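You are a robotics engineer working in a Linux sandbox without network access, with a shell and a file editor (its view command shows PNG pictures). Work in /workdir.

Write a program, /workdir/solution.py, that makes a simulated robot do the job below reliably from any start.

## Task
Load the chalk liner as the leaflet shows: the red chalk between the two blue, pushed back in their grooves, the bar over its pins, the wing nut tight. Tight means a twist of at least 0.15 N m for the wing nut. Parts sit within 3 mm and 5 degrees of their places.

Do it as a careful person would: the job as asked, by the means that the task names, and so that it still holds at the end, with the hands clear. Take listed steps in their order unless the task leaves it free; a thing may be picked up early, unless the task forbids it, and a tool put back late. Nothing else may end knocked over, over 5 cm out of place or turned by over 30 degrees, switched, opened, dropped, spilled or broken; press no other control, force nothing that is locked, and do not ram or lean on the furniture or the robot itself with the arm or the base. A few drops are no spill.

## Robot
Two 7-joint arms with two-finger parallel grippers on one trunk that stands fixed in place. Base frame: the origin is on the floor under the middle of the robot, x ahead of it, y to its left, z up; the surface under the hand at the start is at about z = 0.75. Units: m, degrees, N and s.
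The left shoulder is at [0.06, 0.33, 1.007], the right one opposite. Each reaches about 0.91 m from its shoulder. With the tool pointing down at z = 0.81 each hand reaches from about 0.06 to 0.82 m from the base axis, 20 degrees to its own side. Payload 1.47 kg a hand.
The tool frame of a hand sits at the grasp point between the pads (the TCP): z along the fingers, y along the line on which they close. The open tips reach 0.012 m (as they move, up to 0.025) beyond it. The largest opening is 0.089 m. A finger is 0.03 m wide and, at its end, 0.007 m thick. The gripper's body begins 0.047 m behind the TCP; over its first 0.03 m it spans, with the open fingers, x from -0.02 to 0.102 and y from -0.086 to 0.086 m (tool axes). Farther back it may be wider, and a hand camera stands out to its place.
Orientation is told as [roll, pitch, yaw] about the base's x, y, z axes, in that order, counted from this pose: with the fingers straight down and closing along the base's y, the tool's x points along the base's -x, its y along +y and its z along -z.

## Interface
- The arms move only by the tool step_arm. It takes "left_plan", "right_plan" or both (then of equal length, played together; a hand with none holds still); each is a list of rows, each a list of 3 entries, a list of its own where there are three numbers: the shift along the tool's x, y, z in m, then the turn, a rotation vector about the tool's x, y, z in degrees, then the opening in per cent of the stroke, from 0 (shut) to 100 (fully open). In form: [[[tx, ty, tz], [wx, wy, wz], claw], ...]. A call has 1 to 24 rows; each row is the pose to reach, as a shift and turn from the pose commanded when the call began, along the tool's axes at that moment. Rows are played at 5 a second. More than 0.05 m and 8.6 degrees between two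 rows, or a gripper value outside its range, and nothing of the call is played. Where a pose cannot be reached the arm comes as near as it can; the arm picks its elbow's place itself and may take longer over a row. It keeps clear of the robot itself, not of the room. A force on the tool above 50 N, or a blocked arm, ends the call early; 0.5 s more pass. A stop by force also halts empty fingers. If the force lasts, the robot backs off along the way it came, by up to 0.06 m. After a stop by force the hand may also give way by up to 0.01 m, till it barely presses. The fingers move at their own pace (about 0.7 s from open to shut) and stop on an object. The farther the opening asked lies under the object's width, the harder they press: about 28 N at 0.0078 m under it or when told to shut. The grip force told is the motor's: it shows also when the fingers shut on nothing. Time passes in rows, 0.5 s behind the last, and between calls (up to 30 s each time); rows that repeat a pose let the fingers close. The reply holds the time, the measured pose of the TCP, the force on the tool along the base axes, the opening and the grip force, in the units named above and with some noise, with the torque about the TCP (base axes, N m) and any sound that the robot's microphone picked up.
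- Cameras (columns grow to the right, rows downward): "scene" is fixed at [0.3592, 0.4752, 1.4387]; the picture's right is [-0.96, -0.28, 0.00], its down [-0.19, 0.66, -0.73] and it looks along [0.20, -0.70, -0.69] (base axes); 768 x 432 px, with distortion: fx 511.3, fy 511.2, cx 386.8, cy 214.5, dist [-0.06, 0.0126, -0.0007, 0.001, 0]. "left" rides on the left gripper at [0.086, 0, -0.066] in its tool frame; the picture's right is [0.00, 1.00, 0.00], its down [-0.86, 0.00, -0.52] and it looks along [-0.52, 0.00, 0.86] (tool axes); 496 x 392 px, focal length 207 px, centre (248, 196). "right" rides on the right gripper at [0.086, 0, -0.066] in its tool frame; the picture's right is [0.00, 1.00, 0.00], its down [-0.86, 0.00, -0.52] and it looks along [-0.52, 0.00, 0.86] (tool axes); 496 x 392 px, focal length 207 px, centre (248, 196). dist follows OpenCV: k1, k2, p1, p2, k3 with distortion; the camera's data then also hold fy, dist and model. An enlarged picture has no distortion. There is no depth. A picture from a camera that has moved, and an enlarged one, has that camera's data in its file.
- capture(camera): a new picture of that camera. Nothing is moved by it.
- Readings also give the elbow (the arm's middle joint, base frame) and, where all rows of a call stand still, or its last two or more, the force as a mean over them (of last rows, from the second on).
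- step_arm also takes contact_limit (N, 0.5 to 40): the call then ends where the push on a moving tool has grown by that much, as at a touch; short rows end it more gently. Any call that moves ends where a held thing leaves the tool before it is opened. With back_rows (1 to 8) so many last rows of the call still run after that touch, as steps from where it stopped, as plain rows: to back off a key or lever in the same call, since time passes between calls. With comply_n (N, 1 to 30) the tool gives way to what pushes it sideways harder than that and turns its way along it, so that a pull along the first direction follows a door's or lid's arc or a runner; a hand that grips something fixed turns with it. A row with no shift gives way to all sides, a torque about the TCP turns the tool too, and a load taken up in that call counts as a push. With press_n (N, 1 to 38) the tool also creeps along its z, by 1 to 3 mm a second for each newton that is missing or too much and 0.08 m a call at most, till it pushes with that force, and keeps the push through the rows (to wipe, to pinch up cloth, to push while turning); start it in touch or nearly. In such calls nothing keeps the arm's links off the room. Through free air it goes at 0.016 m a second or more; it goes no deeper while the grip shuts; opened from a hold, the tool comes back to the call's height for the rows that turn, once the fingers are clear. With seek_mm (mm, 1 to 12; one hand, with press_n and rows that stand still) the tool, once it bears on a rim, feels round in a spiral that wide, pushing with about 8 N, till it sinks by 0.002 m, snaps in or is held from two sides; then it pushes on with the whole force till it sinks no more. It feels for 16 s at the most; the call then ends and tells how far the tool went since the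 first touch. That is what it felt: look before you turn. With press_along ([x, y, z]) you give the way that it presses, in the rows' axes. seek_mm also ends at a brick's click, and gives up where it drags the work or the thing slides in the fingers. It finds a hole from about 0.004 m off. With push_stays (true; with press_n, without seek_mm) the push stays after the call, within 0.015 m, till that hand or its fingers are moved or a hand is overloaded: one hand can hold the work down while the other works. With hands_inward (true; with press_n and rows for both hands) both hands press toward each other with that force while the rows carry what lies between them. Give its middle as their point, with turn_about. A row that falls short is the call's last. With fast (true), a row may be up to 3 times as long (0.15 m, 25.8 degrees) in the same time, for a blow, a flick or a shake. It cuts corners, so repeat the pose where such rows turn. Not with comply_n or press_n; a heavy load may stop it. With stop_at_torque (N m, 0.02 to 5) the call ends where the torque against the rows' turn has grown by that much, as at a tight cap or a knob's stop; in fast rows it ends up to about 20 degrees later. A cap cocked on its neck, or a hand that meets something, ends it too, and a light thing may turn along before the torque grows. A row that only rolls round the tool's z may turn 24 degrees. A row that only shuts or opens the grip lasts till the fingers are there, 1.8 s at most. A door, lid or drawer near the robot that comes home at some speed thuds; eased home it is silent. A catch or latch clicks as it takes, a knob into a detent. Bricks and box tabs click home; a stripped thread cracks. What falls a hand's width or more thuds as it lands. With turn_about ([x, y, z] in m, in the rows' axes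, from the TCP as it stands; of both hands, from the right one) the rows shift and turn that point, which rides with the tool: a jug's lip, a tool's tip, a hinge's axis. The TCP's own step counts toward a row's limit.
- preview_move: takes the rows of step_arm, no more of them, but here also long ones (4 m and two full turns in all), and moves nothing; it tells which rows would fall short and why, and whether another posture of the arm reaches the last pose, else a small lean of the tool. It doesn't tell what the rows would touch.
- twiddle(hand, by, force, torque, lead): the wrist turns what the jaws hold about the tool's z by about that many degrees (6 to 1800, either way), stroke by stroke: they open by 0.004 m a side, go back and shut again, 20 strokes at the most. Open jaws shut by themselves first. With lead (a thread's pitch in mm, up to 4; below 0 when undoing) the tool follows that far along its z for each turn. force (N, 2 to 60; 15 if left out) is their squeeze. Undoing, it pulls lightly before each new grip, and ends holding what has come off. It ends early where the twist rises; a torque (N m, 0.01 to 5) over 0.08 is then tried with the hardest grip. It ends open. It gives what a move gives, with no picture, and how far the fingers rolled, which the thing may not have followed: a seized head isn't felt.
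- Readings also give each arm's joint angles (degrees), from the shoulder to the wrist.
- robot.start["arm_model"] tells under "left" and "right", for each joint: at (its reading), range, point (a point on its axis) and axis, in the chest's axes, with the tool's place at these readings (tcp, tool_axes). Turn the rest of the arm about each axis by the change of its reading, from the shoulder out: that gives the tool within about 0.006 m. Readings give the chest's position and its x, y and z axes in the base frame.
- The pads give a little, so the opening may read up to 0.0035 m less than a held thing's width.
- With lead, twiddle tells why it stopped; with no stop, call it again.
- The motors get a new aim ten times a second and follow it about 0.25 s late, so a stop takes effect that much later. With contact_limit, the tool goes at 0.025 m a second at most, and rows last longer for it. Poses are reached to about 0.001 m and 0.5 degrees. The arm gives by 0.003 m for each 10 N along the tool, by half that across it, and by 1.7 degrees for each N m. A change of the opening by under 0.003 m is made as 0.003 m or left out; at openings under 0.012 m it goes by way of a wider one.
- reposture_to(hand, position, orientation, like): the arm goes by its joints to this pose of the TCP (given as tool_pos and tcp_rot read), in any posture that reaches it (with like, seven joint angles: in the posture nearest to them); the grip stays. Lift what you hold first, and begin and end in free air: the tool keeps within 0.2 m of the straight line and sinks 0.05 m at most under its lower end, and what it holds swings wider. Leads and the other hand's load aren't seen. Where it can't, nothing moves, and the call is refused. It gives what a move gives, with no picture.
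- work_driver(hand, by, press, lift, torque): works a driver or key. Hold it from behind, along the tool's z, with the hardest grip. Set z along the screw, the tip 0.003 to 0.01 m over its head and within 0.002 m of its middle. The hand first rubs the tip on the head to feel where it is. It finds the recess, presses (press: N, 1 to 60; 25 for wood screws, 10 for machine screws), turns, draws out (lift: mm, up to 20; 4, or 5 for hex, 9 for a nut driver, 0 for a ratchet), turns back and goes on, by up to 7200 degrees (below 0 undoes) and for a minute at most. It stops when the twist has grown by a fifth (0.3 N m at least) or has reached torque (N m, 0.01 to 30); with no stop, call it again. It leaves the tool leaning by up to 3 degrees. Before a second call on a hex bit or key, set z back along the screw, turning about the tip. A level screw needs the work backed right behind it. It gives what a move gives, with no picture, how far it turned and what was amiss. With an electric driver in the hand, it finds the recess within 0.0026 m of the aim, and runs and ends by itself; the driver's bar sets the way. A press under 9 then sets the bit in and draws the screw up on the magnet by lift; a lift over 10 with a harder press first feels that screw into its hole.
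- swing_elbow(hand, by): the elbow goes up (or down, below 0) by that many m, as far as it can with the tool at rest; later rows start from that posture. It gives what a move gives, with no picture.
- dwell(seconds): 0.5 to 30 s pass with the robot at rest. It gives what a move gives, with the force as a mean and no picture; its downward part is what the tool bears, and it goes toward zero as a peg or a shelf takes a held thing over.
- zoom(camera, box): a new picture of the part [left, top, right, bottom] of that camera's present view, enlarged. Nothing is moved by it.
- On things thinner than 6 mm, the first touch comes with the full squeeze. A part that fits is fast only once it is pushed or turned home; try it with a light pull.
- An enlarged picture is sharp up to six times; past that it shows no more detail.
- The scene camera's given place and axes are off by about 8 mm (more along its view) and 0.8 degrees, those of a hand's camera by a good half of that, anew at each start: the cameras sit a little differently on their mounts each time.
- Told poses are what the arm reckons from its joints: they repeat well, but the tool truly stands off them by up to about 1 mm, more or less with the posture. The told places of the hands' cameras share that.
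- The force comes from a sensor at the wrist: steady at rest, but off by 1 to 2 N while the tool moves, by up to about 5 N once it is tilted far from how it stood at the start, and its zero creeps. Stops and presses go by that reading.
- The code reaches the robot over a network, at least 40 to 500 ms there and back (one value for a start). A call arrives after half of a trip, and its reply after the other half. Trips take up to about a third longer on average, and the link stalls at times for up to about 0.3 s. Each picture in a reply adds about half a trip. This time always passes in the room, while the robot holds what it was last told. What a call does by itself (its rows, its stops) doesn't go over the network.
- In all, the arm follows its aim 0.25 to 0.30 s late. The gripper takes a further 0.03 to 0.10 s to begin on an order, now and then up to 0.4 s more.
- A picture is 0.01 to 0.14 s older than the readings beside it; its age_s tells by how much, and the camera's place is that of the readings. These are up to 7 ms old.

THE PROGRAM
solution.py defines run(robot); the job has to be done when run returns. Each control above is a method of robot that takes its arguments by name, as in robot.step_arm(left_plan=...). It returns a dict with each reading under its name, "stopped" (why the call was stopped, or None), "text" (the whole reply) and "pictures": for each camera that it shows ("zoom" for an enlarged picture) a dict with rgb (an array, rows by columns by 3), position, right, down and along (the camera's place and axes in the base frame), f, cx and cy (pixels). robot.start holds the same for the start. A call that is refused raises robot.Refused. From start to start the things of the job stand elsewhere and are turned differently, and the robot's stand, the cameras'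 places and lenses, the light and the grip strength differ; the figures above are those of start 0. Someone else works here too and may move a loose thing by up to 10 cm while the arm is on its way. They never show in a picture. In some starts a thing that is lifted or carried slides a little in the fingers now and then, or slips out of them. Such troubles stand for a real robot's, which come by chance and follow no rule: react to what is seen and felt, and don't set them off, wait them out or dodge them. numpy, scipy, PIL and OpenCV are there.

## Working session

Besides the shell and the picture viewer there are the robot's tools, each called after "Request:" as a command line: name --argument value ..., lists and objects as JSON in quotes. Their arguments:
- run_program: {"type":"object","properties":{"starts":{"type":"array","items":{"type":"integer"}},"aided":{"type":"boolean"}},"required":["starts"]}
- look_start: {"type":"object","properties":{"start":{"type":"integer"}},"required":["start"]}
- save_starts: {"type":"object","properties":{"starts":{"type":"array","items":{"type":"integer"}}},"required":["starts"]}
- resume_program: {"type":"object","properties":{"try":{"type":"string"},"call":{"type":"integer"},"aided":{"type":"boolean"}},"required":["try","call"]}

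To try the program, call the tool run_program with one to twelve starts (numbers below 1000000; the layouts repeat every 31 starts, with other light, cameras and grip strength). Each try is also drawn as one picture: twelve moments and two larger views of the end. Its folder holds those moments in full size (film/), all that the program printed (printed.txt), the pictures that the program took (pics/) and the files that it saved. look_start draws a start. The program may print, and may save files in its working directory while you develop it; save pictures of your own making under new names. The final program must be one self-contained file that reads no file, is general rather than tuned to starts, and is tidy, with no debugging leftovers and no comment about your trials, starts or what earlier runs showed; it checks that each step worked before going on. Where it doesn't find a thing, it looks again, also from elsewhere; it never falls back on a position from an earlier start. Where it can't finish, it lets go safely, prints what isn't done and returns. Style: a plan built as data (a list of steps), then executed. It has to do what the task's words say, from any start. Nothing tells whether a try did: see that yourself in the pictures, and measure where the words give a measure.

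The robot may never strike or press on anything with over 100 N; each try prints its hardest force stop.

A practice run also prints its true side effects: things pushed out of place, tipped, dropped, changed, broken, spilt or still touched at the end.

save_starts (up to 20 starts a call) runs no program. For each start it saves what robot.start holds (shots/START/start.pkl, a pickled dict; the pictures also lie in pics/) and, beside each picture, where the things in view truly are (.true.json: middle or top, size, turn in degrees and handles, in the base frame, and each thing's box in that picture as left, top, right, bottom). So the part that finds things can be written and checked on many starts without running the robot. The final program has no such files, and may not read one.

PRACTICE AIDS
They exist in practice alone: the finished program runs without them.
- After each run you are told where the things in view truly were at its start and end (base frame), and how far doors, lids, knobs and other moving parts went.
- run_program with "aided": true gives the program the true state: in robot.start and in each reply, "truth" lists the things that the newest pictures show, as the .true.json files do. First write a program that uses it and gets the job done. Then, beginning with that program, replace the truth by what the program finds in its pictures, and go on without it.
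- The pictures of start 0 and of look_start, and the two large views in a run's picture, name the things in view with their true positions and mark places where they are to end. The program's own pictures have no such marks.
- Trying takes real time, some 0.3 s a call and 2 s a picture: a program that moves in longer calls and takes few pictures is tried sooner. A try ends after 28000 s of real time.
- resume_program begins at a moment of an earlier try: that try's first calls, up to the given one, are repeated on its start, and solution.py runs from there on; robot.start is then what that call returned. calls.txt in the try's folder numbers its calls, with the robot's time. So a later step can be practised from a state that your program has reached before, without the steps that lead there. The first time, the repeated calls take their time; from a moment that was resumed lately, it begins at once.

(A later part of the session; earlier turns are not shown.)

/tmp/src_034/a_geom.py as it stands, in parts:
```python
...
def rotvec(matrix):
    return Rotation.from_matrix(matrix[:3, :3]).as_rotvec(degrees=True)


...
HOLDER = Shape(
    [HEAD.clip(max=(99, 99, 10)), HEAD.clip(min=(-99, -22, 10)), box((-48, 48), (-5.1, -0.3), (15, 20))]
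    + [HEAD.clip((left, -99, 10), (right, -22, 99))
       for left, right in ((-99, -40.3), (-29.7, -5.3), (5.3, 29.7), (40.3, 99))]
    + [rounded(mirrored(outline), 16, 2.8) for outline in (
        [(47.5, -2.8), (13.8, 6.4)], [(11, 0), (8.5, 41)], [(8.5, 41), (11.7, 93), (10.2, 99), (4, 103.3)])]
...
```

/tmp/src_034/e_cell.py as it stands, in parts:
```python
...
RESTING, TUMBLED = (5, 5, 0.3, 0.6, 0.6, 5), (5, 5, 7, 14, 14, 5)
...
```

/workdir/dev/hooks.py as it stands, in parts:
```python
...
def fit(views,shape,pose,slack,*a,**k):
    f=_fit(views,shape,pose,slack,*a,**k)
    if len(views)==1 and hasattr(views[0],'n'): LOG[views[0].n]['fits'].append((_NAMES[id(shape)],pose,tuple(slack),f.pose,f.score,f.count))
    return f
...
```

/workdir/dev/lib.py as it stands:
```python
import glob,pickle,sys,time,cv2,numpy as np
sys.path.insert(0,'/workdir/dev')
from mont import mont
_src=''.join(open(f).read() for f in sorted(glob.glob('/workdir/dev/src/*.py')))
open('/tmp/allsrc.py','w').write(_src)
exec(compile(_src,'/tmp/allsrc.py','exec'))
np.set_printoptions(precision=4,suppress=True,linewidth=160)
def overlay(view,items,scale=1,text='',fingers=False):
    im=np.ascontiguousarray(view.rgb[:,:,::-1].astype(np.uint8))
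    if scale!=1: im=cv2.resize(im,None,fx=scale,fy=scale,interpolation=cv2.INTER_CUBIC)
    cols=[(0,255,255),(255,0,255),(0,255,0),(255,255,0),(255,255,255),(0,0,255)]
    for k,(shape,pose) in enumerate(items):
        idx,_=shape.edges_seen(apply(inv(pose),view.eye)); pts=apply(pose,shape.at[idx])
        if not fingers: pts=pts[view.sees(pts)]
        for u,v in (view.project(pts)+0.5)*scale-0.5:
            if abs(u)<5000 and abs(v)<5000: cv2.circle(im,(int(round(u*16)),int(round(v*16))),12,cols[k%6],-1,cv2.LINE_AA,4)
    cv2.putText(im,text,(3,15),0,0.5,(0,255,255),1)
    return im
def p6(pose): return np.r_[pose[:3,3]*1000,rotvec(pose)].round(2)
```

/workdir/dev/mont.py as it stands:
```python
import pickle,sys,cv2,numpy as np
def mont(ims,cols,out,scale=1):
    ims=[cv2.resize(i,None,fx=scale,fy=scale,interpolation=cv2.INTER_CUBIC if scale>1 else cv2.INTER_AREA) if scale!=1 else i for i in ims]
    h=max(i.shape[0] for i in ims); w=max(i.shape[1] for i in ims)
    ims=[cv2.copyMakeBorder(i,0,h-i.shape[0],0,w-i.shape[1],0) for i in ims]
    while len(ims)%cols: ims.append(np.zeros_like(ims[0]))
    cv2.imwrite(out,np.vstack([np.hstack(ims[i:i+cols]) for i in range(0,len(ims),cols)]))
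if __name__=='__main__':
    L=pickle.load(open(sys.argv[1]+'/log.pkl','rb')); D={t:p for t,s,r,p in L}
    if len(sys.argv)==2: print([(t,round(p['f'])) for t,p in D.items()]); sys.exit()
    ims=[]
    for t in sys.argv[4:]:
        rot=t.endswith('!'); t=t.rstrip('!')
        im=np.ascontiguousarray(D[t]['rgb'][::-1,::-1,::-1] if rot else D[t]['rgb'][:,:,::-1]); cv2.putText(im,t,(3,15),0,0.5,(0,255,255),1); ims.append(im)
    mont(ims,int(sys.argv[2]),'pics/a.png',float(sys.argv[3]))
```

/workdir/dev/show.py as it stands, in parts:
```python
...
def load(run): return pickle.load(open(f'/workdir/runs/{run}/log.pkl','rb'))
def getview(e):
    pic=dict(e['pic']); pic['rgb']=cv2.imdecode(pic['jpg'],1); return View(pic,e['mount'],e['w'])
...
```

```bash
cd /workdir; grep -v on_holder runs/035_start19/printed.txt | cut -c1-190 | head -90; cat dev/show.py
```

```text
[   0.0] == find_board ()
done: the board found
[   0.0] == prepare ('left',)
[   7.6]   reposture right [49.7, -25.0, -63.1, 119.7, -23.1, 73.7, -94.3] -> [-111.6, 48.8, 112.1, 117.1, -44.0, 87.4, -77.1]
[  14.6]   reposture left [10.5, -11.4, -31.6, 120.5, -6.1, 69.4, -108.5] -> [-112.1, 48.5, 112.4, 117.5, -44.0, 86.9, -77.3]
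[  21.6]   spin -90 {} wrist 116 -> 29 moved [0.5 0.  0.2] z 931.9 F [-0.2  0.2 -0.2] M [-0.04 -0.02 -0.01] w 88.7
[  24.8]   spin -90 {} wrist 29 -> -56 moved [-0.4 -0.6  0.2] z 931.6 F [-0.2 -0.1 -0.1] M [-0.01 -0.02 -0.01] w 88.7
[  28.1]   spin -90 {} wrist -56 -> -141 moved [-0.5 -0.3 -0.1] z 931.3 F [-0.4 -0.2 -0.1] M [ 0.01 -0.05 -0.02] w 88.7
[  35.8] STOP left stopped in row 12 (left hand): the force on the tool changed by as much as was asked; the commanded pose now l at [474.6 -28.2 775. ] F [0.1 0.  0.2] M [0.01 0.03 0.01]
done: the left hand calibrated
[  37.0] == prepare ('right',)
[  67.3]   reposture left [-31.3, -9.5, 7.3, 120.4, 1.2, 69.1, -114.6] -> [-112.1, 48.6, 112.4, 117.4, -43.9, 87.0, -77.5]
[  73.8]   spin 90 {} wrist -113 -> -27 moved [0.4 0.3 0.4] z 932.1 F [0.  0.  0.3] M [0.01 0.01 0.  ] w 88.7
[  77.0]   spin 90 {} wrist -28 -> 57 moved [-0.2 -0.8  0.1] z 932.1 F [ 0.4 -0.1  0. ] M [0.   0.05 0.  ] w 88.7
[  80.3]   spin 90 {} wrist 57 -> 141 moved [ 0.4 -0.4 -0.4] z 931.8 F [ 0.2 -0.1 -0.1] M [0.03 0.02 0.01] w 88.7
[  87.9] STOP right stopped in row 12 (right hand): the force on the tool changed by as much as was asked; the commanded pose now  at [477.8 -24.6 774.7] F [0.  0.1 0.3] M [-0.01  0.    0.01
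done: the right hand calibrated
[  89.0] == ready_holder ()
[  93.1]   confirm holder #8 True best 0.72 625.0 -26.2 764.0 -0.3 0.3 -0.2
done: the holder found and clear
[  93.1] == seat_chalk (2,)
[  96.3]   confirm blue chalk #9 True best 0.76 670.8 -235.7 775.5 0.0 -0.0 89.7
[  96.3] pick blue chalk right cost 0.61 w 10.0 tool [ 671.  -189.7  793.8] z [ 0.  0. -1.] x [-0.01 -1.    0.  ] held 46.0 0.0 18.3 -0.0 180.0 0.0 [-10.  38.  31.  85. -20.  63. 105.]
[ 100.4]   see blue chalk #10 True score 0.79 n 125 moved [ 0.1 -0.1  0. ] at 670.8 -235.8 775.5 0.1 -0.1 89.8
[ 103.5]   see blue chalk #11 True score 0.79 n 121 moved [ 0.2 -0.1  0.1] at 671.0 -235.9 775.6 0.3 -0.3 89.7
[ 106.6]   held #12 45.7 0.3 18.4 -0.7 178.7 0.0 score ['0.82', '0.82'] w 9.5 [ -8.  44.  27.  86. -22.  56. 116.]
  setback: the holder is no longer where it was
[ 115.2] == make_safe ()
[ 123.9] STOP right stopped in row 5 (right hand): the force on the tool changed by as much as was asked; the commanded pose now l at [465.  -10.8 794.7] F [0.  0.  0.7] M [-0.02  0.03  0.  
[ 126.6] == ready_holder ()
[ 130.4]   confirm holder #14 False best 0.34 625.0 -26.2 764.0 -0.3 0.3 -0.2
[ 144.3]   confirm holder #18 False best 0.39 534.9 5.0 763.1 1.0 -0.3 -40.6
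[ 159.9]   confirm holder #20 False best 0.38 538.3 5.8 763.3 0.1 -0.8 -40.0
[ 163.0]   confirm holder #21 False best 0.37 538.5 6.1 763.3 0.1 -0.7 -40.0
[ 169.8]   confirm holder #23 False best 0.38 537.7 4.4 763.3 0.1 -0.8 -42.5
[ 172.8]   confirm holder #24 False best 0.38 537.7 4.5 763.3 0.1 -0.8 -42.5
[ 184.5]   reposture left [-21.7, -9.5, -1.7, 120.5, -0.1, 69.2, -113.6] -> [-112.0, 48.5, 112.3, 117.4, -44.0, 87.0, -77.4]
[ 199.0]   confirm holder #29 False best 0.39 536.4 5.1 763.5 -0.2 -1.3 -45.2
[ 202.5]   confirm holder #30 False best 0.40 532.0 5.9 762.5 -0.1 -0.8 -40.3
  setback: the holder is nowhere to be seen
[ 206.2] == make_safe ()
[ 206.2] == ready_holder ()
[ 216.0]   confirm holder #33 False best 0.33 534.5 6.0 763.3 0.6 -0.2 -38.9
[ 218.4]   confirm holder #34 False best 0.34 534.5 6.0 763.3 0.6 -0.2 -38.9
[ 223.8]   confirm holder #36 False best 0.35 533.3 4.9 763.2 0.8 -0.2 -39.9
[ 226.3]   confirm holder #37 False best 0.34 533.2 4.9 763.2 0.8 -0.1 -39.8
[ 234.4]   confirm holder #39 False best 0.34 533.8 6.4 763.2 1.0 -0.7 -38.2
[ 236.8]   confirm holder #40 False best 0.35 533.6 6.4 763.1 0.9 -0.6 -37.9
[ 249.1]   reposture right [-41.8, -10.3, 16.9, 121.1, 3.4, 68.9, -116.1] -> [-111.8, 49.2, 112.5, 117.4, -44.4, 87.2, -76.8]
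[ 260.7]   confirm holder #43 False best 0.38 532.4 3.2 763.5 -0.1 -0.4 -37.9
[ 264.0]   confirm holder #44 False best 0.35 539.4 -2.5 763.6 -0.2 0.4 -38.2
[ 276.7]   confirm holder #47 True best 0.53 534.7 3.0 763.3 0.1 -1.0 -40.1
done: the holder found and clear
[ 276.7] == seat_chalk (2,)
[ 279.4]   confirm blue chalk #48 True best 0.82 455.0 34.3 755.7 0.2 -0.3 83.5
[ 279.4] pick blue chalk left cost 0.40 w 10.0 tool [458.2  62.1 777.5] z [ 0.  0. -1.] x [-0.11 -0.99  0.  ] held 28.0 0.0 21.8 -0.0 179.7 0.0 [-38.  50.  82. 116. -56.  68. -52.]
[ 282.7]   see blue chalk #49 True score 0.87 n 136 moved [ 1.1  0.6 -0. ] at 456.1 34.8 755.7 0.2 -0.2 83.6
[ 287.7]   see blue chalk #50 True score 0.86 n 133 moved [-0.3  0.3  0.1] at 455.8 35.1 755.8 0.4 -0.4 83.6
[ 291.0]   held #51 28.4 -0.2 21.2 -0.4 -179.6 -0.0 score ['0.78', '0.80'] w 10.0 [-33.  50.  73. 121. -59.  59. -24.]
  setback: the holder is no longer where it was
[ 298.3] == make_safe ()
[ 307.3] STOP left stopped in row 14 (left hand): the force on the tool changed by as much as was asked; the commanded pose now l at [449.5  11.7 777.1] F [-0.2 -0.2  0.4] M [ 0.04  0.   -0.
[ 310.0] == ready_holder ()
[ 312.9]   confirm holder #53 False best 0.40 534.7 3.0 763.3 0.1 -1.0 -40.1
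[ 320.6]   confirm holder #55 False best 0.34 537.5 3.6 763.1 1.0 -1.0 -36.7
[ 322.9]   confirm holder #56 False best 0.35 537.5 3.6 763.1 1.0 -1.1 -36.7
[ 328.3]   confirm holder #58 False best 0.34 536.1 3.1 763.1 0.9 -0.3 -36.7
[ 330.5]   confirm holder #59 False best 0.35 536.1 3.1 763.1 0.8 -0.3 -36.6
[ 336.8]   confirm holder #61 False best 0.35 536.2 2.9 763.2 0.4 -0.8 -38.4
[ 339.2]   confirm holder #62 False best 0.34 535.1 3.7 763.2 0.4 -0.4 -37.0
[ 345.5]   confirm holder #64 False best 0.34 535.6 3.3 763.4 0.6 0.2 -35.7
[ 347.8]   confirm holder #65 False best 0.34 535.6 3.3 763.5 0.6 0.2 -35.7
[ 361.2]   confirm holder #69 False best 0.34 540.3 6.0 763.3 0.2 -0.7 -37.0
[ 363.4]   confirm holder #70 False best 0.34 540.5 6.2 763.3 0.3 -0.8 -37.1
[ 371.7]   confirm holder #72 False best 0.35 534.0 2.5 763.6 -0.4 -0.1 -35.1
[ 374.9]   confirm holder #73 False best 0.34 534.1 2.5 763.6 -0.4 -0.1 -35.1
[ 382.1]   confirm holder #75 False best 0.35 533.6 1.8 763.3 -0.0 -0.7 -36.0
[ 384.5]   confirm holder #76 False best 0.35 528.8 -4.8 763.4 0.2 -0.0 -36.6
[ 398.8]   confirm holder #78 False best 0.35 545.6 -0.6 763.4 0.1 -0.2 -37.5
  setback: the holder is nowhere to be seen
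[ 398.8] == make_safe ()
[ 398.8] == ready_holder ()
[ 410.0]   confirm holder #81 False best 0.39 537.0 4.5 763.1 0.9 -0.3 -37.7
[ 426.1]   confirm holder #83 False best 0.38 539.8 5.4 763.3 0.1 -0.7 -36.7
[ 428.4]   confirm holder #84 False best 0.37 539.9 5.5 763.3 0.1 -0.7 -36.7
[ 451.0]   confirm holder #88 False best 0.40 538.2 5.0 763.4 0.2 -0.6 -39.6
[ 453.6]   confirm holder #89 False best 0.41 538.2 4.9 763.4 0.2 -0.6 -39.6
[ 461.8]   confirm holder #91 False best 0.39 538.9 4.4 763.7 -0.7 -0.7 -39.2
[ 464.6]   confirm holder #92 False best 0.38 539.1 4.6 763.7 -0.7 -0.7 -39.3
[ 472.5]   confirm holder #94 False best 0.38 538.2 5.6 763.4 -0.2 -1.3 -42.1
# show.py RUN cols scale n n n ... : logged pictures with the best fit of each shape drawn in
import sys; sys.path.insert(0,'/workdir/dev')
from lib import *
SH=dict(HOLDER=HOLDER,CHALK=CHALK,BAR=BAR,NUT=NUT,MAT=MAT,STUD=None)
def load(run): return pickle.load(open(f'/workdir/runs/{run}/log.pkl','rb'))
def getview(e):
    pic=dict(e['pic']); pic['rgb']=cv2.imdecode(pic['jpg'],1); return View(pic,e['mount'],e['w'])
if __name__=='__main__':
    L=load(sys.argv[1]); ims=[]
    for a in sys.argv[4:]:
        raw=a.endswith('r'); n=int(a.rstrip('r')); e=L[n]; best={}
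        for f in e['fits']:
            key=f[0] if f[0]!='CHALK' else ('CHALK',tuple((f[1][:2,3]*50).round()))
            if key not in best or f[4]>best[key][4]: best[key]=f
        items=[] if raw else [(SH[f[0]],f[3]) for f in best.values()]
        ims.append(overlay(getview(e),items,float(sys.argv[3]),f"#{n} t{e['t']:.0f} {e['side']} "+' '.join('%s %.2f'%(f[0][:3],f[4]) for f in best.values())))
    mont(ims,int(sys.argv[2]),'/workdir/pics/a.png')
```

View /workdir/runs/035_start19/film.png

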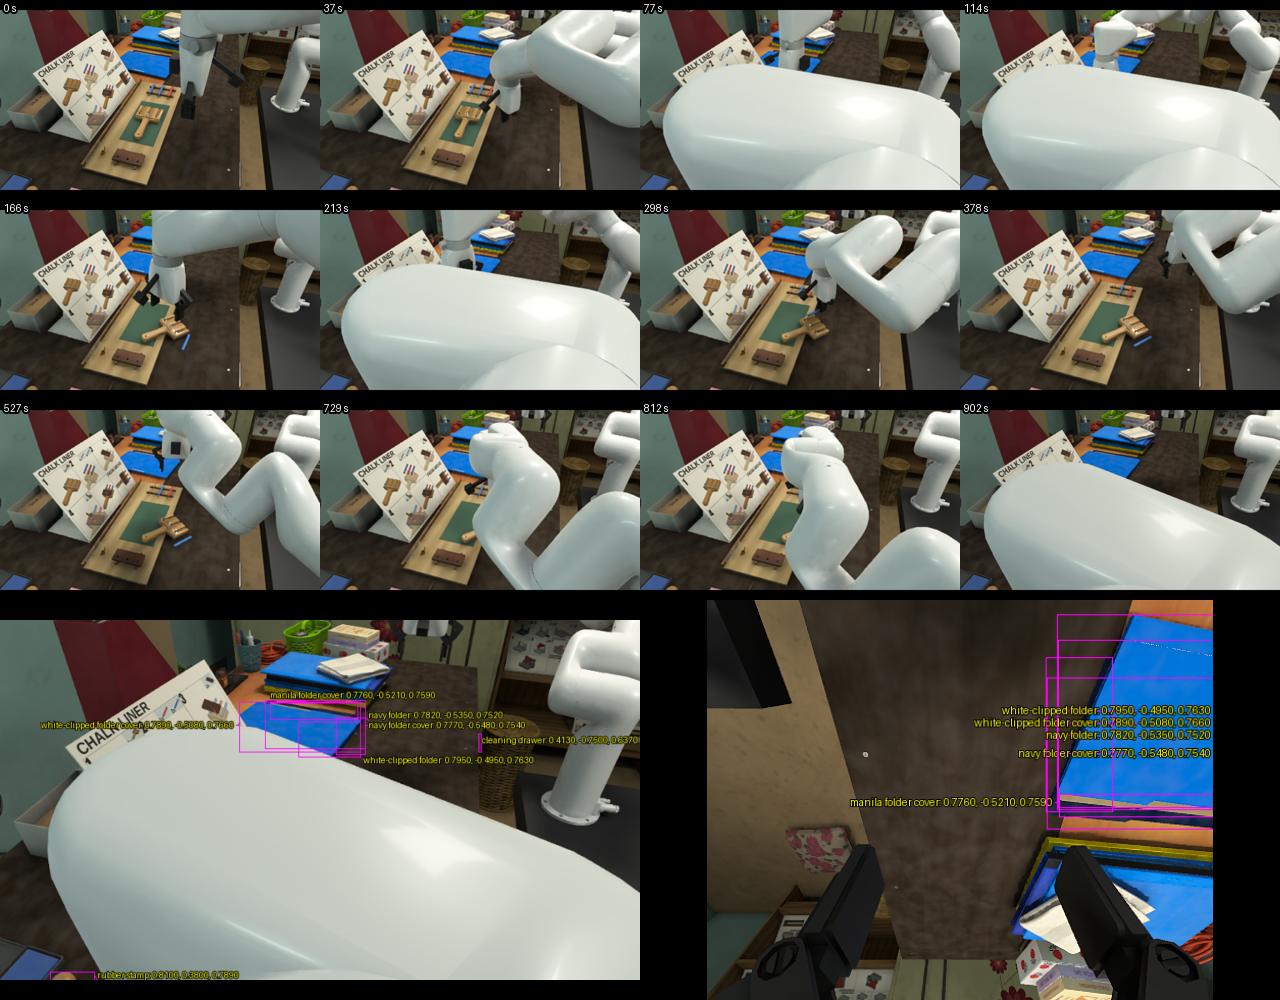

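```bash
cd /workdir; python3 dev/show.py 035_start19 2 1.3 20 20r 47 33r 52 18r && echo ok
```

```text
ok
```

View /workdir/pics/a.png

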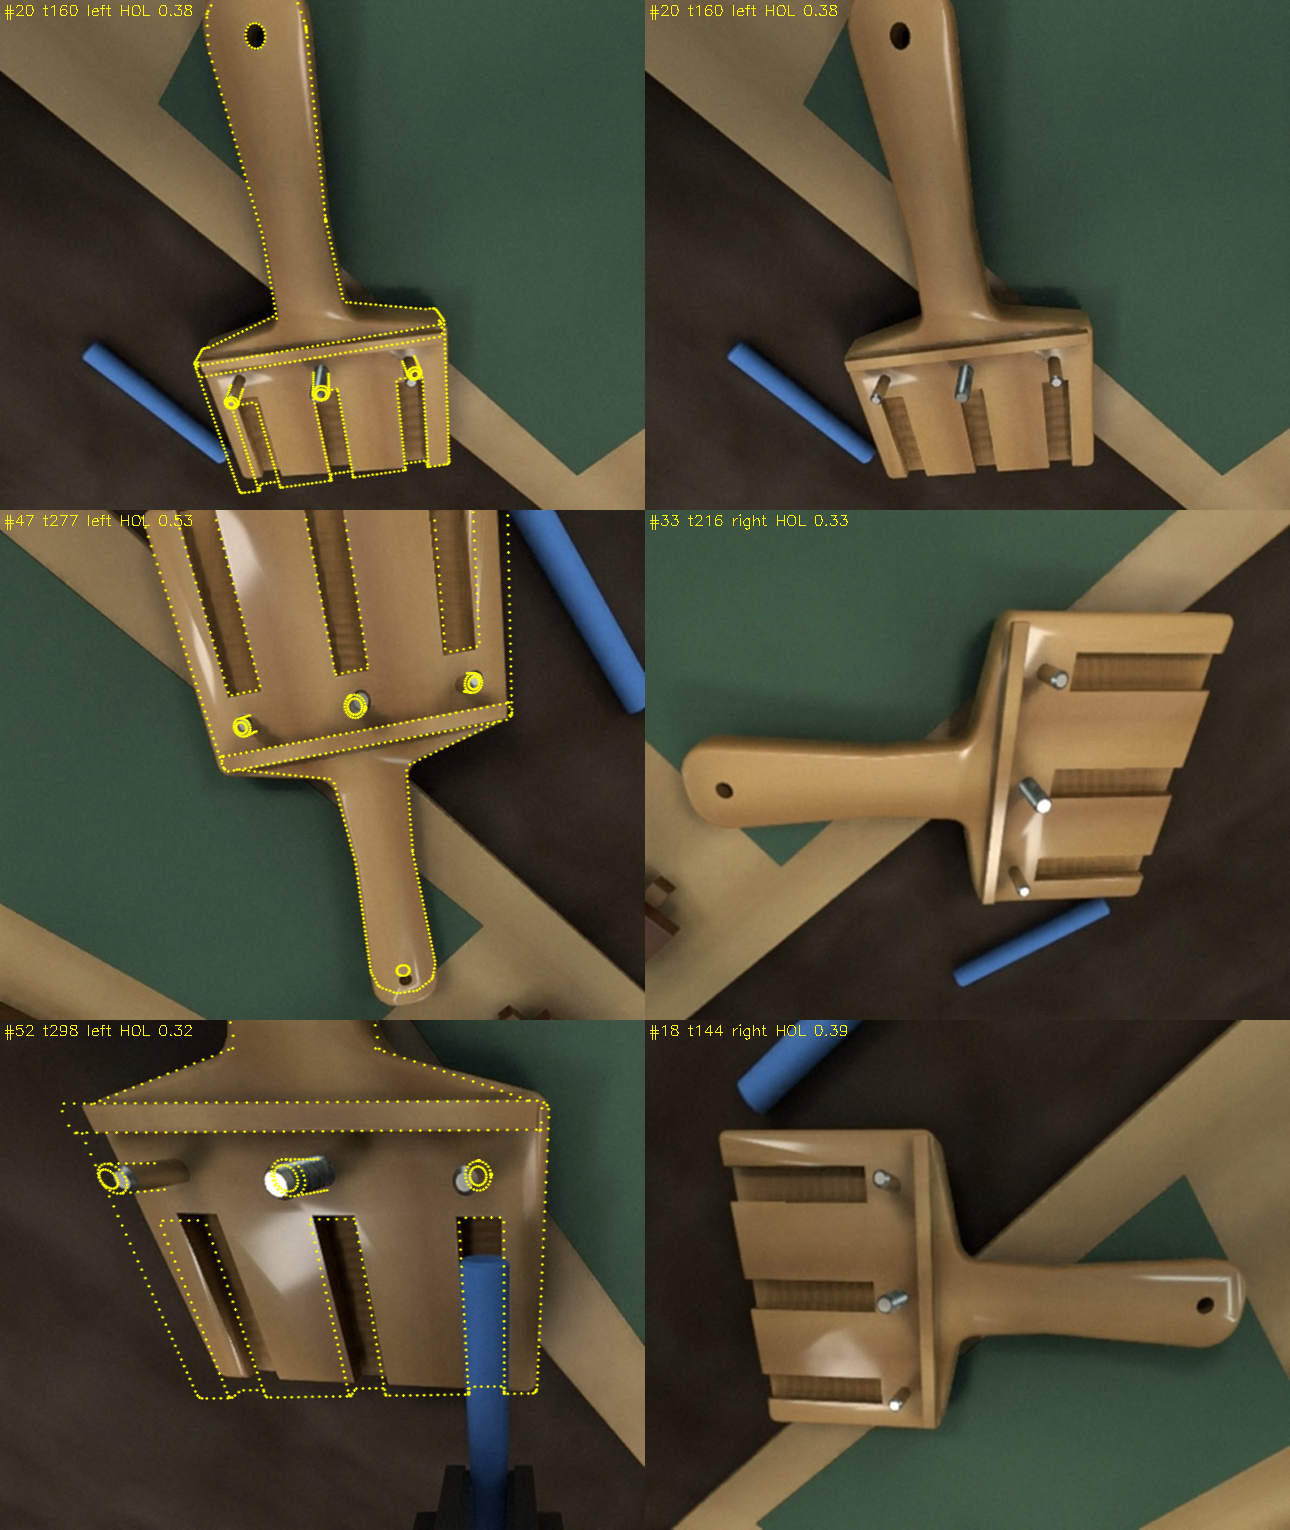

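```bash
cd /workdir; cat dev/lib.py | head -40; cat > dev/t_tilt.py <<'E'
import sys; sys.path.insert(0,'/workdir/dev')
from show import *
import time
L=load('035_start19')
np.set_printoptions(suppress=True,precision=1,linewidth=200)
for n,e in enumerate(L):
    fs=[f for f in e['fits'] if f[0]=='HOLDER']
    if n<15 or not fs or n>110: continue
    b=max(fs,key=lambda f:f[4])
    if b[4]<0.25: continue
    v=getview(e); t=time.time()
    f=fit([v],HOLDER,b[3],TUMBLED); g=fit([v],HOLDER,f.pose,TUMBLED)
    p=lambda P: np.r_[P[:3,3]*1000,rotvec(P)]
    print(n,'f%.0f'%v.f,'%.2f'%b[4],p(b[3]),'-> %.2f'%f.score,p(f.pose),'-> %.2f'%g.score,p(g.pose),'%.1fs'%(time.time()-t))
E
python3 dev/t_tilt.py
```

```text
import glob,pickle,sys,time,cv2,numpy as np
sys.path.insert(0,'/workdir/dev')
from mont import mont
_src=''.join(open(f).read() for f in sorted(glob.glob('/workdir/dev/src/*.py')))
open('/tmp/allsrc.py','w').write(_src)
exec(compile(_src,'/tmp/allsrc.py','exec'))
np.set_printoptions(precision=4,suppress=True,linewidth=160)
def overlay(view,items,scale=1,text='',fingers=False):
    im=np.ascontiguousarray(view.rgb[:,:,::-1].astype(np.uint8))
    if scale!=1: im=cv2.resize(im,None,fx=scale,fy=scale,interpolation=cv2.INTER_CUBIC)
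    cols=[(0,255,255),(255,0,255),(0,255,0),(255,255,0),(255,255,255),(0,0,255)]
    for k,(shape,pose) in enumerate(items):
        idx,_=shape.edges_seen(apply(inv(pose),view.eye)); pts=apply(pose,shape.at[idx])
        if not fingers: pts=pts[view.sees(pts)]
        for u,v in (view.project(pts)+0.5)*scale-0.5:
            if abs(u)<5000 and abs(v)<5000: cv2.circle(im,(int(round(u*16)),int(round(v*16))),12,cols[k%6],-1,cv2.LINE_AA,4)
    cv2.putText(im,text,(3,15),0,0.5,(0,255,255),1)
    return im
def p6(pose): return np.r_[pose[:3,3]*1000,rotvec(pose)].round(2)
17 f207 0.55 [534.9   5.  763.1   1.   -0.3 -40.6] -> 0.72 [536.3   5.2 762.3   3.2  -6.4 -40.4] -> 0.72 [536.3   5.2 762.3   3.2  -6.4 -40.4] 0.2s
18 f348 0.39 [534.8   3.9 763.3   0.   -1.1 -41.7] -> 0.77 [536.8   4.4 762.9   2.7  -8.1 -40.6] -> 0.77 [536.8   4.4 762.9   2.7  -8.1 -40.6] 0.2s
19 f207 0.54 [538.3   5.8 763.3   0.1  -0.8 -40. ] -> 0.70 [537.5   2.7 762.9   2.9  -8.2 -39.9] -> 0.70 [537.4   2.6 762.6   2.8  -8.2 -39.9] 0.2s
20 f348 0.38 [534.6   4.3 763.2   0.6  -0.7 -39.5] -> 0.79 [536.3   3.5 762.5   2.7  -8.  -39.8] -> 0.79 [536.3   3.5 762.5   2.7  -8.  -39.8] 0.2s
21 f349 0.37 [534.7   4.5 763.2   0.3  -0.8 -39.5] -> 0.79 [536.2   3.5 762.6   2.7  -8.  -39.8] -> 0.79 [536.2   3.5 762.6   2.7  -8.  -39.8] 0.2s
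22 f207 0.52 [537.7   4.4 763.3   0.1  -0.8 -42.5] -> 0.78 [537.    2.3 762.6   2.9  -8.1 -40.1] -> 0.78 [537.    2.2 762.6   2.9  -8.1 -40.1] 0.2s
23 f352 0.38 [534.6   4.5 763.2   0.5  -0.7 -39.5] -> 0.79 [536.3   3.6 762.4   2.7  -8.  -39.9] -> 0.79 [536.3   3.6 762.4   2.7  -8.  -39.9] 0.2s
24 f352 0.38 [534.8   4.3 763.1   0.4  -0.9 -39.5] -> 0.78 [536.3   3.3 762.6   2.7  -8.  -39.8] -> 0.78 [536.3   3.3 762.6   2.7  -8.  -39.8] 0.2s
28 f207 0.50 [536.4   5.1 763.5  -0.2  -1.3 -45.2] -> 0.78 [536.4   3.8 763.5   3.1  -8.  -40.6] -> 0.78 [536.4   3.8 763.6   3.1  -8.1 -40.6] 0.2s
29 f357 0.39 [535.3   3.8 763.5  -0.2  -0.8 -41.9] -> 0.77 [537.5   4.  762.2   2.6  -8.2 -40.6] -> 0.77 [537.5   4.  762.2   2.6  -8.2 -40.6] 0.2s
30 f343 0.40 [534.6   4.  763.6  -0.4  -0.9 -42. ] -> 0.76 [536.8   4.4 762.6   2.6  -8.2 -40.6] -> 0.76 [536.8   4.4 762.6   2.6  -8.2 -40.6] 0.2s
32 f207 0.50 [534.5   6.  763.3   0.6  -0.2 -38.9] -> 0.73 [536.1   5.2 762.3   2.8  -7.9 -40.3] -> 0.73 [536.1   5.2 762.3   2.8  -7.9 -40.3] 0.2s
33 f344 0.33 [535.    4.9 763.4   0.3  -0.1 -40.4] -> 0.74 [536.5   4.2 762.5   2.7  -7.8 -40.4] -> 0.74 [536.5   4.2 762.5   2.7  -7.8 -40.4] 0.2s
34 f343 0.34 [535.3   4.6 763.    1.2  -0.6 -40.5] -> 0.74 [536.9   4.1 762.7   2.7  -7.8 -40.4] -> 0.74 [536.9   4.1 762.7   2.7  -7.8 -40.4] 0.2s
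35 f207 0.53 [533.3   4.9 763.2   0.8  -0.2 -39.9] -> 0.72 [535.4   4.5 762.7   2.8  -6.9 -40.5] -> 0.72 [535.4   4.5 762.8   2.8  -6.9 -40.5] 0.2s
36 f343 0.35 [535.5   5.1 763.    0.8  -0.6 -40.4] -> 0.74 [537.    4.5 763.1   2.7  -7.8 -40.4] -> 0.74 [537.    4.5 763.1   2.7  -7.8 -40.4] 0.2s
37 f342 0.34 [535.2   5.3 763.2   0.7  -0.5 -40.4] -> 0.74 [536.6   4.5 762.8   2.7  -7.8 -40.4] -> 0.74 [536.6   4.5 762.8   2.7  -7.8 -40.4] 0.2s
38 f207 0.56 [533.8   6.4 763.2   1.   -0.7 -38.2] -> 0.68 [537.1   5.3 763.8   3.   -7.9 -40.5] -> 0.68 [537.2   5.1 764.    3.   -8.  -40.5] 0.2s
39 f343 0.34 [535.5   4.9 763.1   0.7  -0.4 -40.4] -> 0.74 [536.8   4.1 762.8   2.7  -7.8 -40.4] -> 0.74 [536.8   4.1 762.8   2.7  -7.8 -40.4] 0.2s
40 f344 0.35 [535.7   5.  763.    0.9  -0.8 -40.4] -> 0.74 [537.    4.4 762.9   2.7  -7.8 -40.4] -> 0.74 [537.    4.4 762.9   2.7  -7.8 -40.4] 0.2s
42 f207 0.52 [532.4   3.2 763.5  -0.1  -0.4 -37.9] -> 0.71 [535.7   4.5 762.2   3.1  -7.7 -39.7] -> 0.71 [535.7   4.5 762.2   3.1  -7.8 -39.7] 0.2s
43 f403 0.38 [534.8   4.  763.5   0.1  -0.5 -39.9] -> 0.78 [537.1   4.4 762.6   2.8  -7.9 -39.8] -> 0.78 [537.1   4.4 762.6   2.8  -7.9 -39.8] 0.2s
44 f359 0.35 [535.6   3.9 763.1   0.6  -0.1 -39. ] -> 0.75 [536.8   3.8 762.7   2.9  -8.  -39.8] -> 0.75 [536.8   3.8 762.7   2.9  -8.  -39.8] 0.2s
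46 f207 0.61 [535.5   3.6 763.1   0.5  -1.5 -40.9] -> 0.75 [536.8   3.6 763.5   2.7  -7.4 -40.2] -> 0.75 [536.8   3.6 763.5   2.7  -7.4 -40.2] 0.2s
47 f355 0.53 [534.7   3.  763.3   0.1  -1.  -40.1] -> 0.80 [536.9   3.4 763.2   2.6  -8.  -39.8] -> 0.80 [536.9   3.4 763.2   2.6  -8.  -39.8] 0.2s
52 f322 0.32 [533.3   3.5 763.2   0.6   0.1 -39.8] -> 0.70 [535.5   4.  762.6   2.7  -7.9 -39.9] -> 0.70 [535.5   4.  762.6   2.7  -7.9 -39.9] 0.2s
53 f345 0.40 [537.    3.6 763.4   0.3  -0.5 -37.2] -> 0.79 [538.3   2.8 762.8   2.6  -8.4 -36.9] -> 0.79 [538.3   2.8 762.8   2.6  -8.4 -36.9] 0.2s
54 f207 0.58 [537.5   3.6 763.1   1.   -1.  -36.7] -> 0.76 [539.1   3.2 762.3   2.8  -7.4 -36.8] -> 0.76 [539.1   3.2 762.3   2.8  -7.4 -36.8] 0.2s
55 f359 0.34 [536.5   3.1 763.3   0.5  -0.1 -36.9] -> 0.75 [539.    3.1 763.5   2.7  -8.5 -36.9] -> 0.75 [539.    3.1 763.5   2.7  -8.5 -36.9] 0.2s
56 f360 0.35 [537.5   3.2 763.2   0.5  -0.1 -36.3] -> 0.75 [538.9   3.1 763.5   2.8  -8.4 -36.8] -> 0.75 [538.9   3.1 763.5   2.8  -8.4 -36.8] 0.2s
57 f207 0.55 [536.1   3.1 763.1   0.9  -0.3 -36.7] -> 0.74 [538.    3.  762.5   2.9  -7.5 -36.9] -> 0.74 [538.    3.  762.5   2.9  -7.5 -36.9] 0.2s
58 f363 0.34 [536.    2.7 763.8  -0.4   0.2 -36.9] -> 0.75 [538.8   3.1 763.2   2.7  -8.4 -36.9] -> 0.75 [538.8   3.1 763.2   2.7  -8.4 -36.9] 0.2s
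59 f363 0.35 [536.2   3.1 763.6  -0.1  -0.1 -36.8] -> 0.76 [538.8   3.4 763.1   2.7  -8.4 -36.8] -> 0.76 [538.8   3.4 763.1   2.7  -8.4 -36.8] 0.2s
60 f207 0.51 [536.2   2.9 763.2   0.4  -0.8 -38.4] -> 0.75 [538.4   3.4 762.9   2.3  -8.8 -37.1] -> 0.75 [538.4   3.4 762.9   2.3  -8.8 -37.1] 0.2s
61 f355 0.35 [536.5   3.  763.4   0.3  -0.2 -36.8] -> 0.76 [539.    3.2 763.1   2.7  -8.4 -36.8] -> 0.76 [539.    3.2 763.1   2.7  -8.4 -36.8] 0.2s
62 f360 0.34 [536.2   3.  763.7  -0.3   0.1 -36.9] -> 0.74 [538.9   3.4 762.8   2.8  -8.4 -36.8] -> 0.74 [538.9   3.4 762.8   2.8  -8.4 -36.8] 0.2s
63 f207 0.51 [535.6   3.3 763.4   0.6   0.2 -35.7] -> 0.75 [538.1   2.5 762.5   2.7  -8.6 -36.6] -> 0.75 [538.1   2.5 762.5   2.7  -8.6 -36.6] 0.2s
64 f363 0.34 [536.8   3.  763.2   0.7  -0.5 -36.9] -> 0.75 [539.1   3.  763.2   2.7  -8.3 -36.9] -> 0.75 [539.1   3.  763.2   2.7  -8.3 -36.9] 0.2s
65 f365 0.34 [536.1   3.7 763.5   0.2  -0.2 -36.8] -> 0.75 [538.6   3.9 763.1   2.7  -8.4 -36.8] -> 0.75 [538.6   3.9 763.1   2.7  -8.4 -36.8] 0.2s
68 f207 0.49 [540.3   6.  763.3   0.2  -0.7 -37. ] -> 0.72 [539.3   2.2 762.7   2.7  -8.5 -36.9] -> 0.72 [539.2   2.1 762.6   2.7  -8.5 -36.9] 0.2s
69 f354 0.34 [537.    3.8 763.3   0.4  -0.1 -36.8] -> 0.75 [539.2   3.4 763.2   2.7  -8.4 -36.8] -> 0.75 [539.2   3.4 763.2   2.7  -8.4 -36.8] 0.2s
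70 f360 0.34 [537.8   3.4 763.2   0.6   0.2 -36.3] -> 0.75 [539.1   3.2 763.3   2.7  -8.4 -36.8] -> 0.75 [539.1   3.2 763.3   2.7  -8.4 -36.8] 0.2s
71 f207 0.56 [534.    2.5 763.6  -0.4  -0.1 -35.1] -> 0.70 [536.8   6.  760.5   3.   -7.4 -35.9] -> 0.70 [536.7   6.3 760.2   3.   -7.3 -35.9] 0.2s
72 f365 0.35 [535.9   2.9 763.8  -0.5   0.2 -37. ] -> 0.75 [538.7   3.4 763.2   2.7  -8.4 -36.9] -> 0.75 [538.7   3.4 763.2   2.7  -8.4 -36.9] 0.2s
73 f360 0.34 [537.    3.6 762.9   0.9  -0.6 -36.9] -> 0.75 [539.    3.4 763.2   2.7  -8.4 -36.9] -> 0.75 [539.    3.4 763.2   2.7  -8.4 -36.9] 0.2s
74 f207 0.44 [533.6   1.8 763.3  -0.   -0.7 -36. ] -> 0.68 [538.    5.5 762.3   2.7  -8.3 -36.7] -> 0.68 [538.1   5.8 762.    2.8  -8.3 -36.7] 0.2s
75 f354 0.35 [536.7   5.  763.3   0.6   0.2 -36.1] -> 0.74 [539.    3.9 762.9   2.7  -8.4 -36.8] -> 0.74 [539.    3.9 762.9   2.7  -8.4 -36.8] 0.2s
76 f351 0.35 [536.2   4.3 763.3   0.7   0.1 -36.2] -> 0.75 [538.7   3.3 763.2   2.7  -8.4 -36.9] -> 0.75 [538.7   3.3 763.2   2.7  -8.4 -36.9] 0.2s
77 f207 0.39 [545.6  -0.6 763.4   0.1  -0.2 -37.5] -> 0.68 [540.8   4.  763.1   1.9  -8.4 -37.4] -> 0.68 [540.5   4.4 762.6   1.9  -8.4 -37.4] 0.2s
78 f343 0.35 [537.5   3.7 763.3   0.5  -0.7 -37.2] -> 0.76 [539.3   2.8 762.3   2.3  -8.4 -37.5] -> 0.76 [539.3   2.8 762.3   2.3  -8.4 -37.5] 0.2s
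80 f207 0.58 [537.    4.5 763.1   0.9  -0.3 -37.7] -> 0.75 [538.5   4.7 762.7   3.   -7.  -37.5] -> 0.75 [538.5   4.7 762.7   3.   -7.1 -37.5] 0.2s
81 f343 0.39 [536.6   3.5 763.6  -0.5  -0.8 -38.9] -> 0.76 [538.8   4.  762.8   2.6  -8.5 -37.6] -> 0.76 [538.8   4.  762.8   2.6  -8.5 -37.6] 0.2s
82 f207 0.54 [539.8   5.4 763.3   0.1  -0.7 -36.7] -> 0.69 [538.9   1.7 762.9   2.8  -8.3 -36.9] -> 0.69 [538.7   1.5 762.6   2.7  -8.3 -36.9] 0.2s
83 f345 0.38 [536.8   4.2 763.1   0.3  -0.6 -36.4] -> 0.78 [538.4   2.9 762.9   2.5  -8.4 -36.8] -> 0.78 [538.4   2.9 762.9   2.5  -8.4 -36.8] 0.2s
84 f349 0.37 [537.1   4.9 763.1   0.5  -0.4 -36.4] -> 0.79 [538.3   3.1 762.8   2.6  -8.4 -36.9] -> 0.79 [538.3   3.1 762.8   2.6  -8.4 -36.9] 0.2s
87 f207 0.50 [538.2   5.  763.4   0.2  -0.6 -39.6] -> 0.75 [538.6   3.6 763.4   2.6  -8.6 -37.7] -> 0.75 [538.6   3.7 763.4   2.6  -8.6 -37.7] 0.2s
88 f336 0.40 [537.8   4.6 763.4   0.4  -0.5 -38.1] -> 0.78 [539.    3.6 762.4   2.2  -8.5 -37.5] -> 0.78 [539.    3.6 762.4   2.2  -8.5 -37.5] 0.2s
89 f345 0.41 [537.4   5.2 763.4   0.1  -0.5 -37.8] -> 0.78 [538.6   4.1 762.3   2.3  -8.4 -37.4] -> 0.78 [538.6   4.1 762.3   2.3  -8.4 -37.4] 0.2s
90 f207 0.48 [538.9   4.4 763.7  -0.7  -0.7 -39.2] -> 0.71 [540.    3.5 763.3   1.9 -10.2 -37.9] -> 0.71 [540.    3.5 763.4   1.9 -10.3 -37.9] 0.2s
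91 f339 0.39 [536.6   3.  763.6  -0.8  -0.9 -38.9] -> 0.76 [538.8   3.7 763.2   2.3  -8.5 -37.6] -> 0.76 [538.8   3.7 763.2   2.3  -8.5 -37.6] 0.2s
92 f343 0.38 [536.6   3.5 763.7  -0.7  -0.6 -38.7] -> 0.76 [538.8   3.6 762.3   2.4  -8.5 -37.5] -> 0.76 [538.8   3.6 762.3   2.4  -8.5 -37.5] 0.2s
93 f207 0.47 [538.2   5.6 763.4  -0.2  -1.3 -42.1] -> 0.78 [538.1   3.8 763.4   3.   -8.4 -37.6] -> 0.78 [538.1   3.9 763.5   3.   -8.5 -37.6] 0.2s
94 f348 0.38 [536.6   3.3 763.6  -0.5  -0.8 -38.9] -> 0.76 [538.8   3.8 762.8   2.6  -8.5 -37.6] -> 0.76 [538.8   3.8 762.8   2.6  -8.5 -37.6] 0.2s
95 f343 0.38 [536.5   3.7 763.5  -0.4  -0.8 -38.9] -> 0.76 [538.6   4.3 762.9   2.5  -8.5 -37.5] -> 0.76 [538.6   4.3 762.9   2.5  -8.5 -37.5] 0.2s
97 f207 0.48 [534.8   5.4 763.5   0.6   0.4 -36.5] -> 0.71 [537.9   4.4 763.2   2.7  -8.3 -37.2] -> 0.71 [537.9   4.4 763.2   2.7  -8.3 -37.2] 0.2s
98 f342 0.33 [537.    4.3 763.3   0.4  -0.5 -37.4] -> 0.72 [538.8   3.6 763.2   2.5  -8.2 -37.4] -> 0.72 [538.8   3.6 763.2   2.5  -8.3 -37.4] 0.2s
99 f346 0.33 [537.3   4.3 763.2   0.6  -0.4 -37.4] -> 0.73 [538.9   3.6 763.2   2.6  -8.2 -37.4] -> 0.73 [538.9   3.6 763.2   2.6  -8.2 -37.4] 0.2s
100 f207 0.52 [536.8   3.5 763.2   0.6  -0.1 -37. ] -> 0.72 [539.1   3.2 762.4   2.7  -7.3 -37.6] -> 0.72 [539.1   3.2 762.4   2.7  -7.4 -37.6] 0.2s
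101 f343 0.33 [536.8   3.8 763.4   0.5  -0.  -37. ] -> 0.73 [539.1   2.7 763.4   2.5  -8.3 -37.6] -> 0.73 [539.1   2.7 763.4   2.5  -8.3 -37.6] 0.2s
102 f346 0.34 [537.1   4.5 763.3   0.4  -0.3 -37.4] -> 0.73 [538.9   3.8 763.1   2.6  -8.2 -37.4] -> 0.73 [538.9   3.8 763.1   2.6  -8.2 -37.4] 0.2s
103 f207 0.54 [536.    5.6 763.1   0.9  -1.  -34.9] -> 0.66 [540.1   3.9 764.7   2.6  -8.6 -37.3] -> 0.66 [540.3   3.6 765.    2.6  -8.7 -37.3] 0.2s
104 f350 0.32 [537.4   4.2 763.4   0.3  -0.2 -37.5] -> 0.72 [539.1   3.5 763.1   2.6  -8.2 -37.4] -> 0.72 [539.1   3.5 763.1   2.6  -8.2 -37.4] 0.2s
105 f344 0.33 [537.1   4.5 763.1   0.7  -0.3 -37.4] -> 0.73 [538.9   3.7 763.1   2.6  -8.2 -37.4] -> 0.73 [538.9   3.7 763.1   2.6  -8.2 -37.4] 0.2s
107 f207 0.54 [534.1   2.6 763.6  -0.3  -0.2 -35.2] -> 0.69 [537.7   3.9 762.6   3.   -8.3 -36.7] -> 0.69 [537.7   4.  762.6   3.   -8.3 -36.8] 0.2s
108 f405 0.36 [536.8   3.6 763.6  -0.   -0.4 -36.9] -> 0.75 [539.3   4.  762.8   2.7  -8.3 -36.8] -> 0.75 [539.3   4.  762.8   2.7  -8.3 -36.8] 0.2s
109 f359 0.35 [536.5   3.2 763.2   0.7  -0.3 -36.9] -> 0.75 [538.8   3.2 763.3   2.7  -8.4 -36.8] -> 0.75 [538.8   3.2 763.3   2.7  -8.4 -36.8] 0.2s
```

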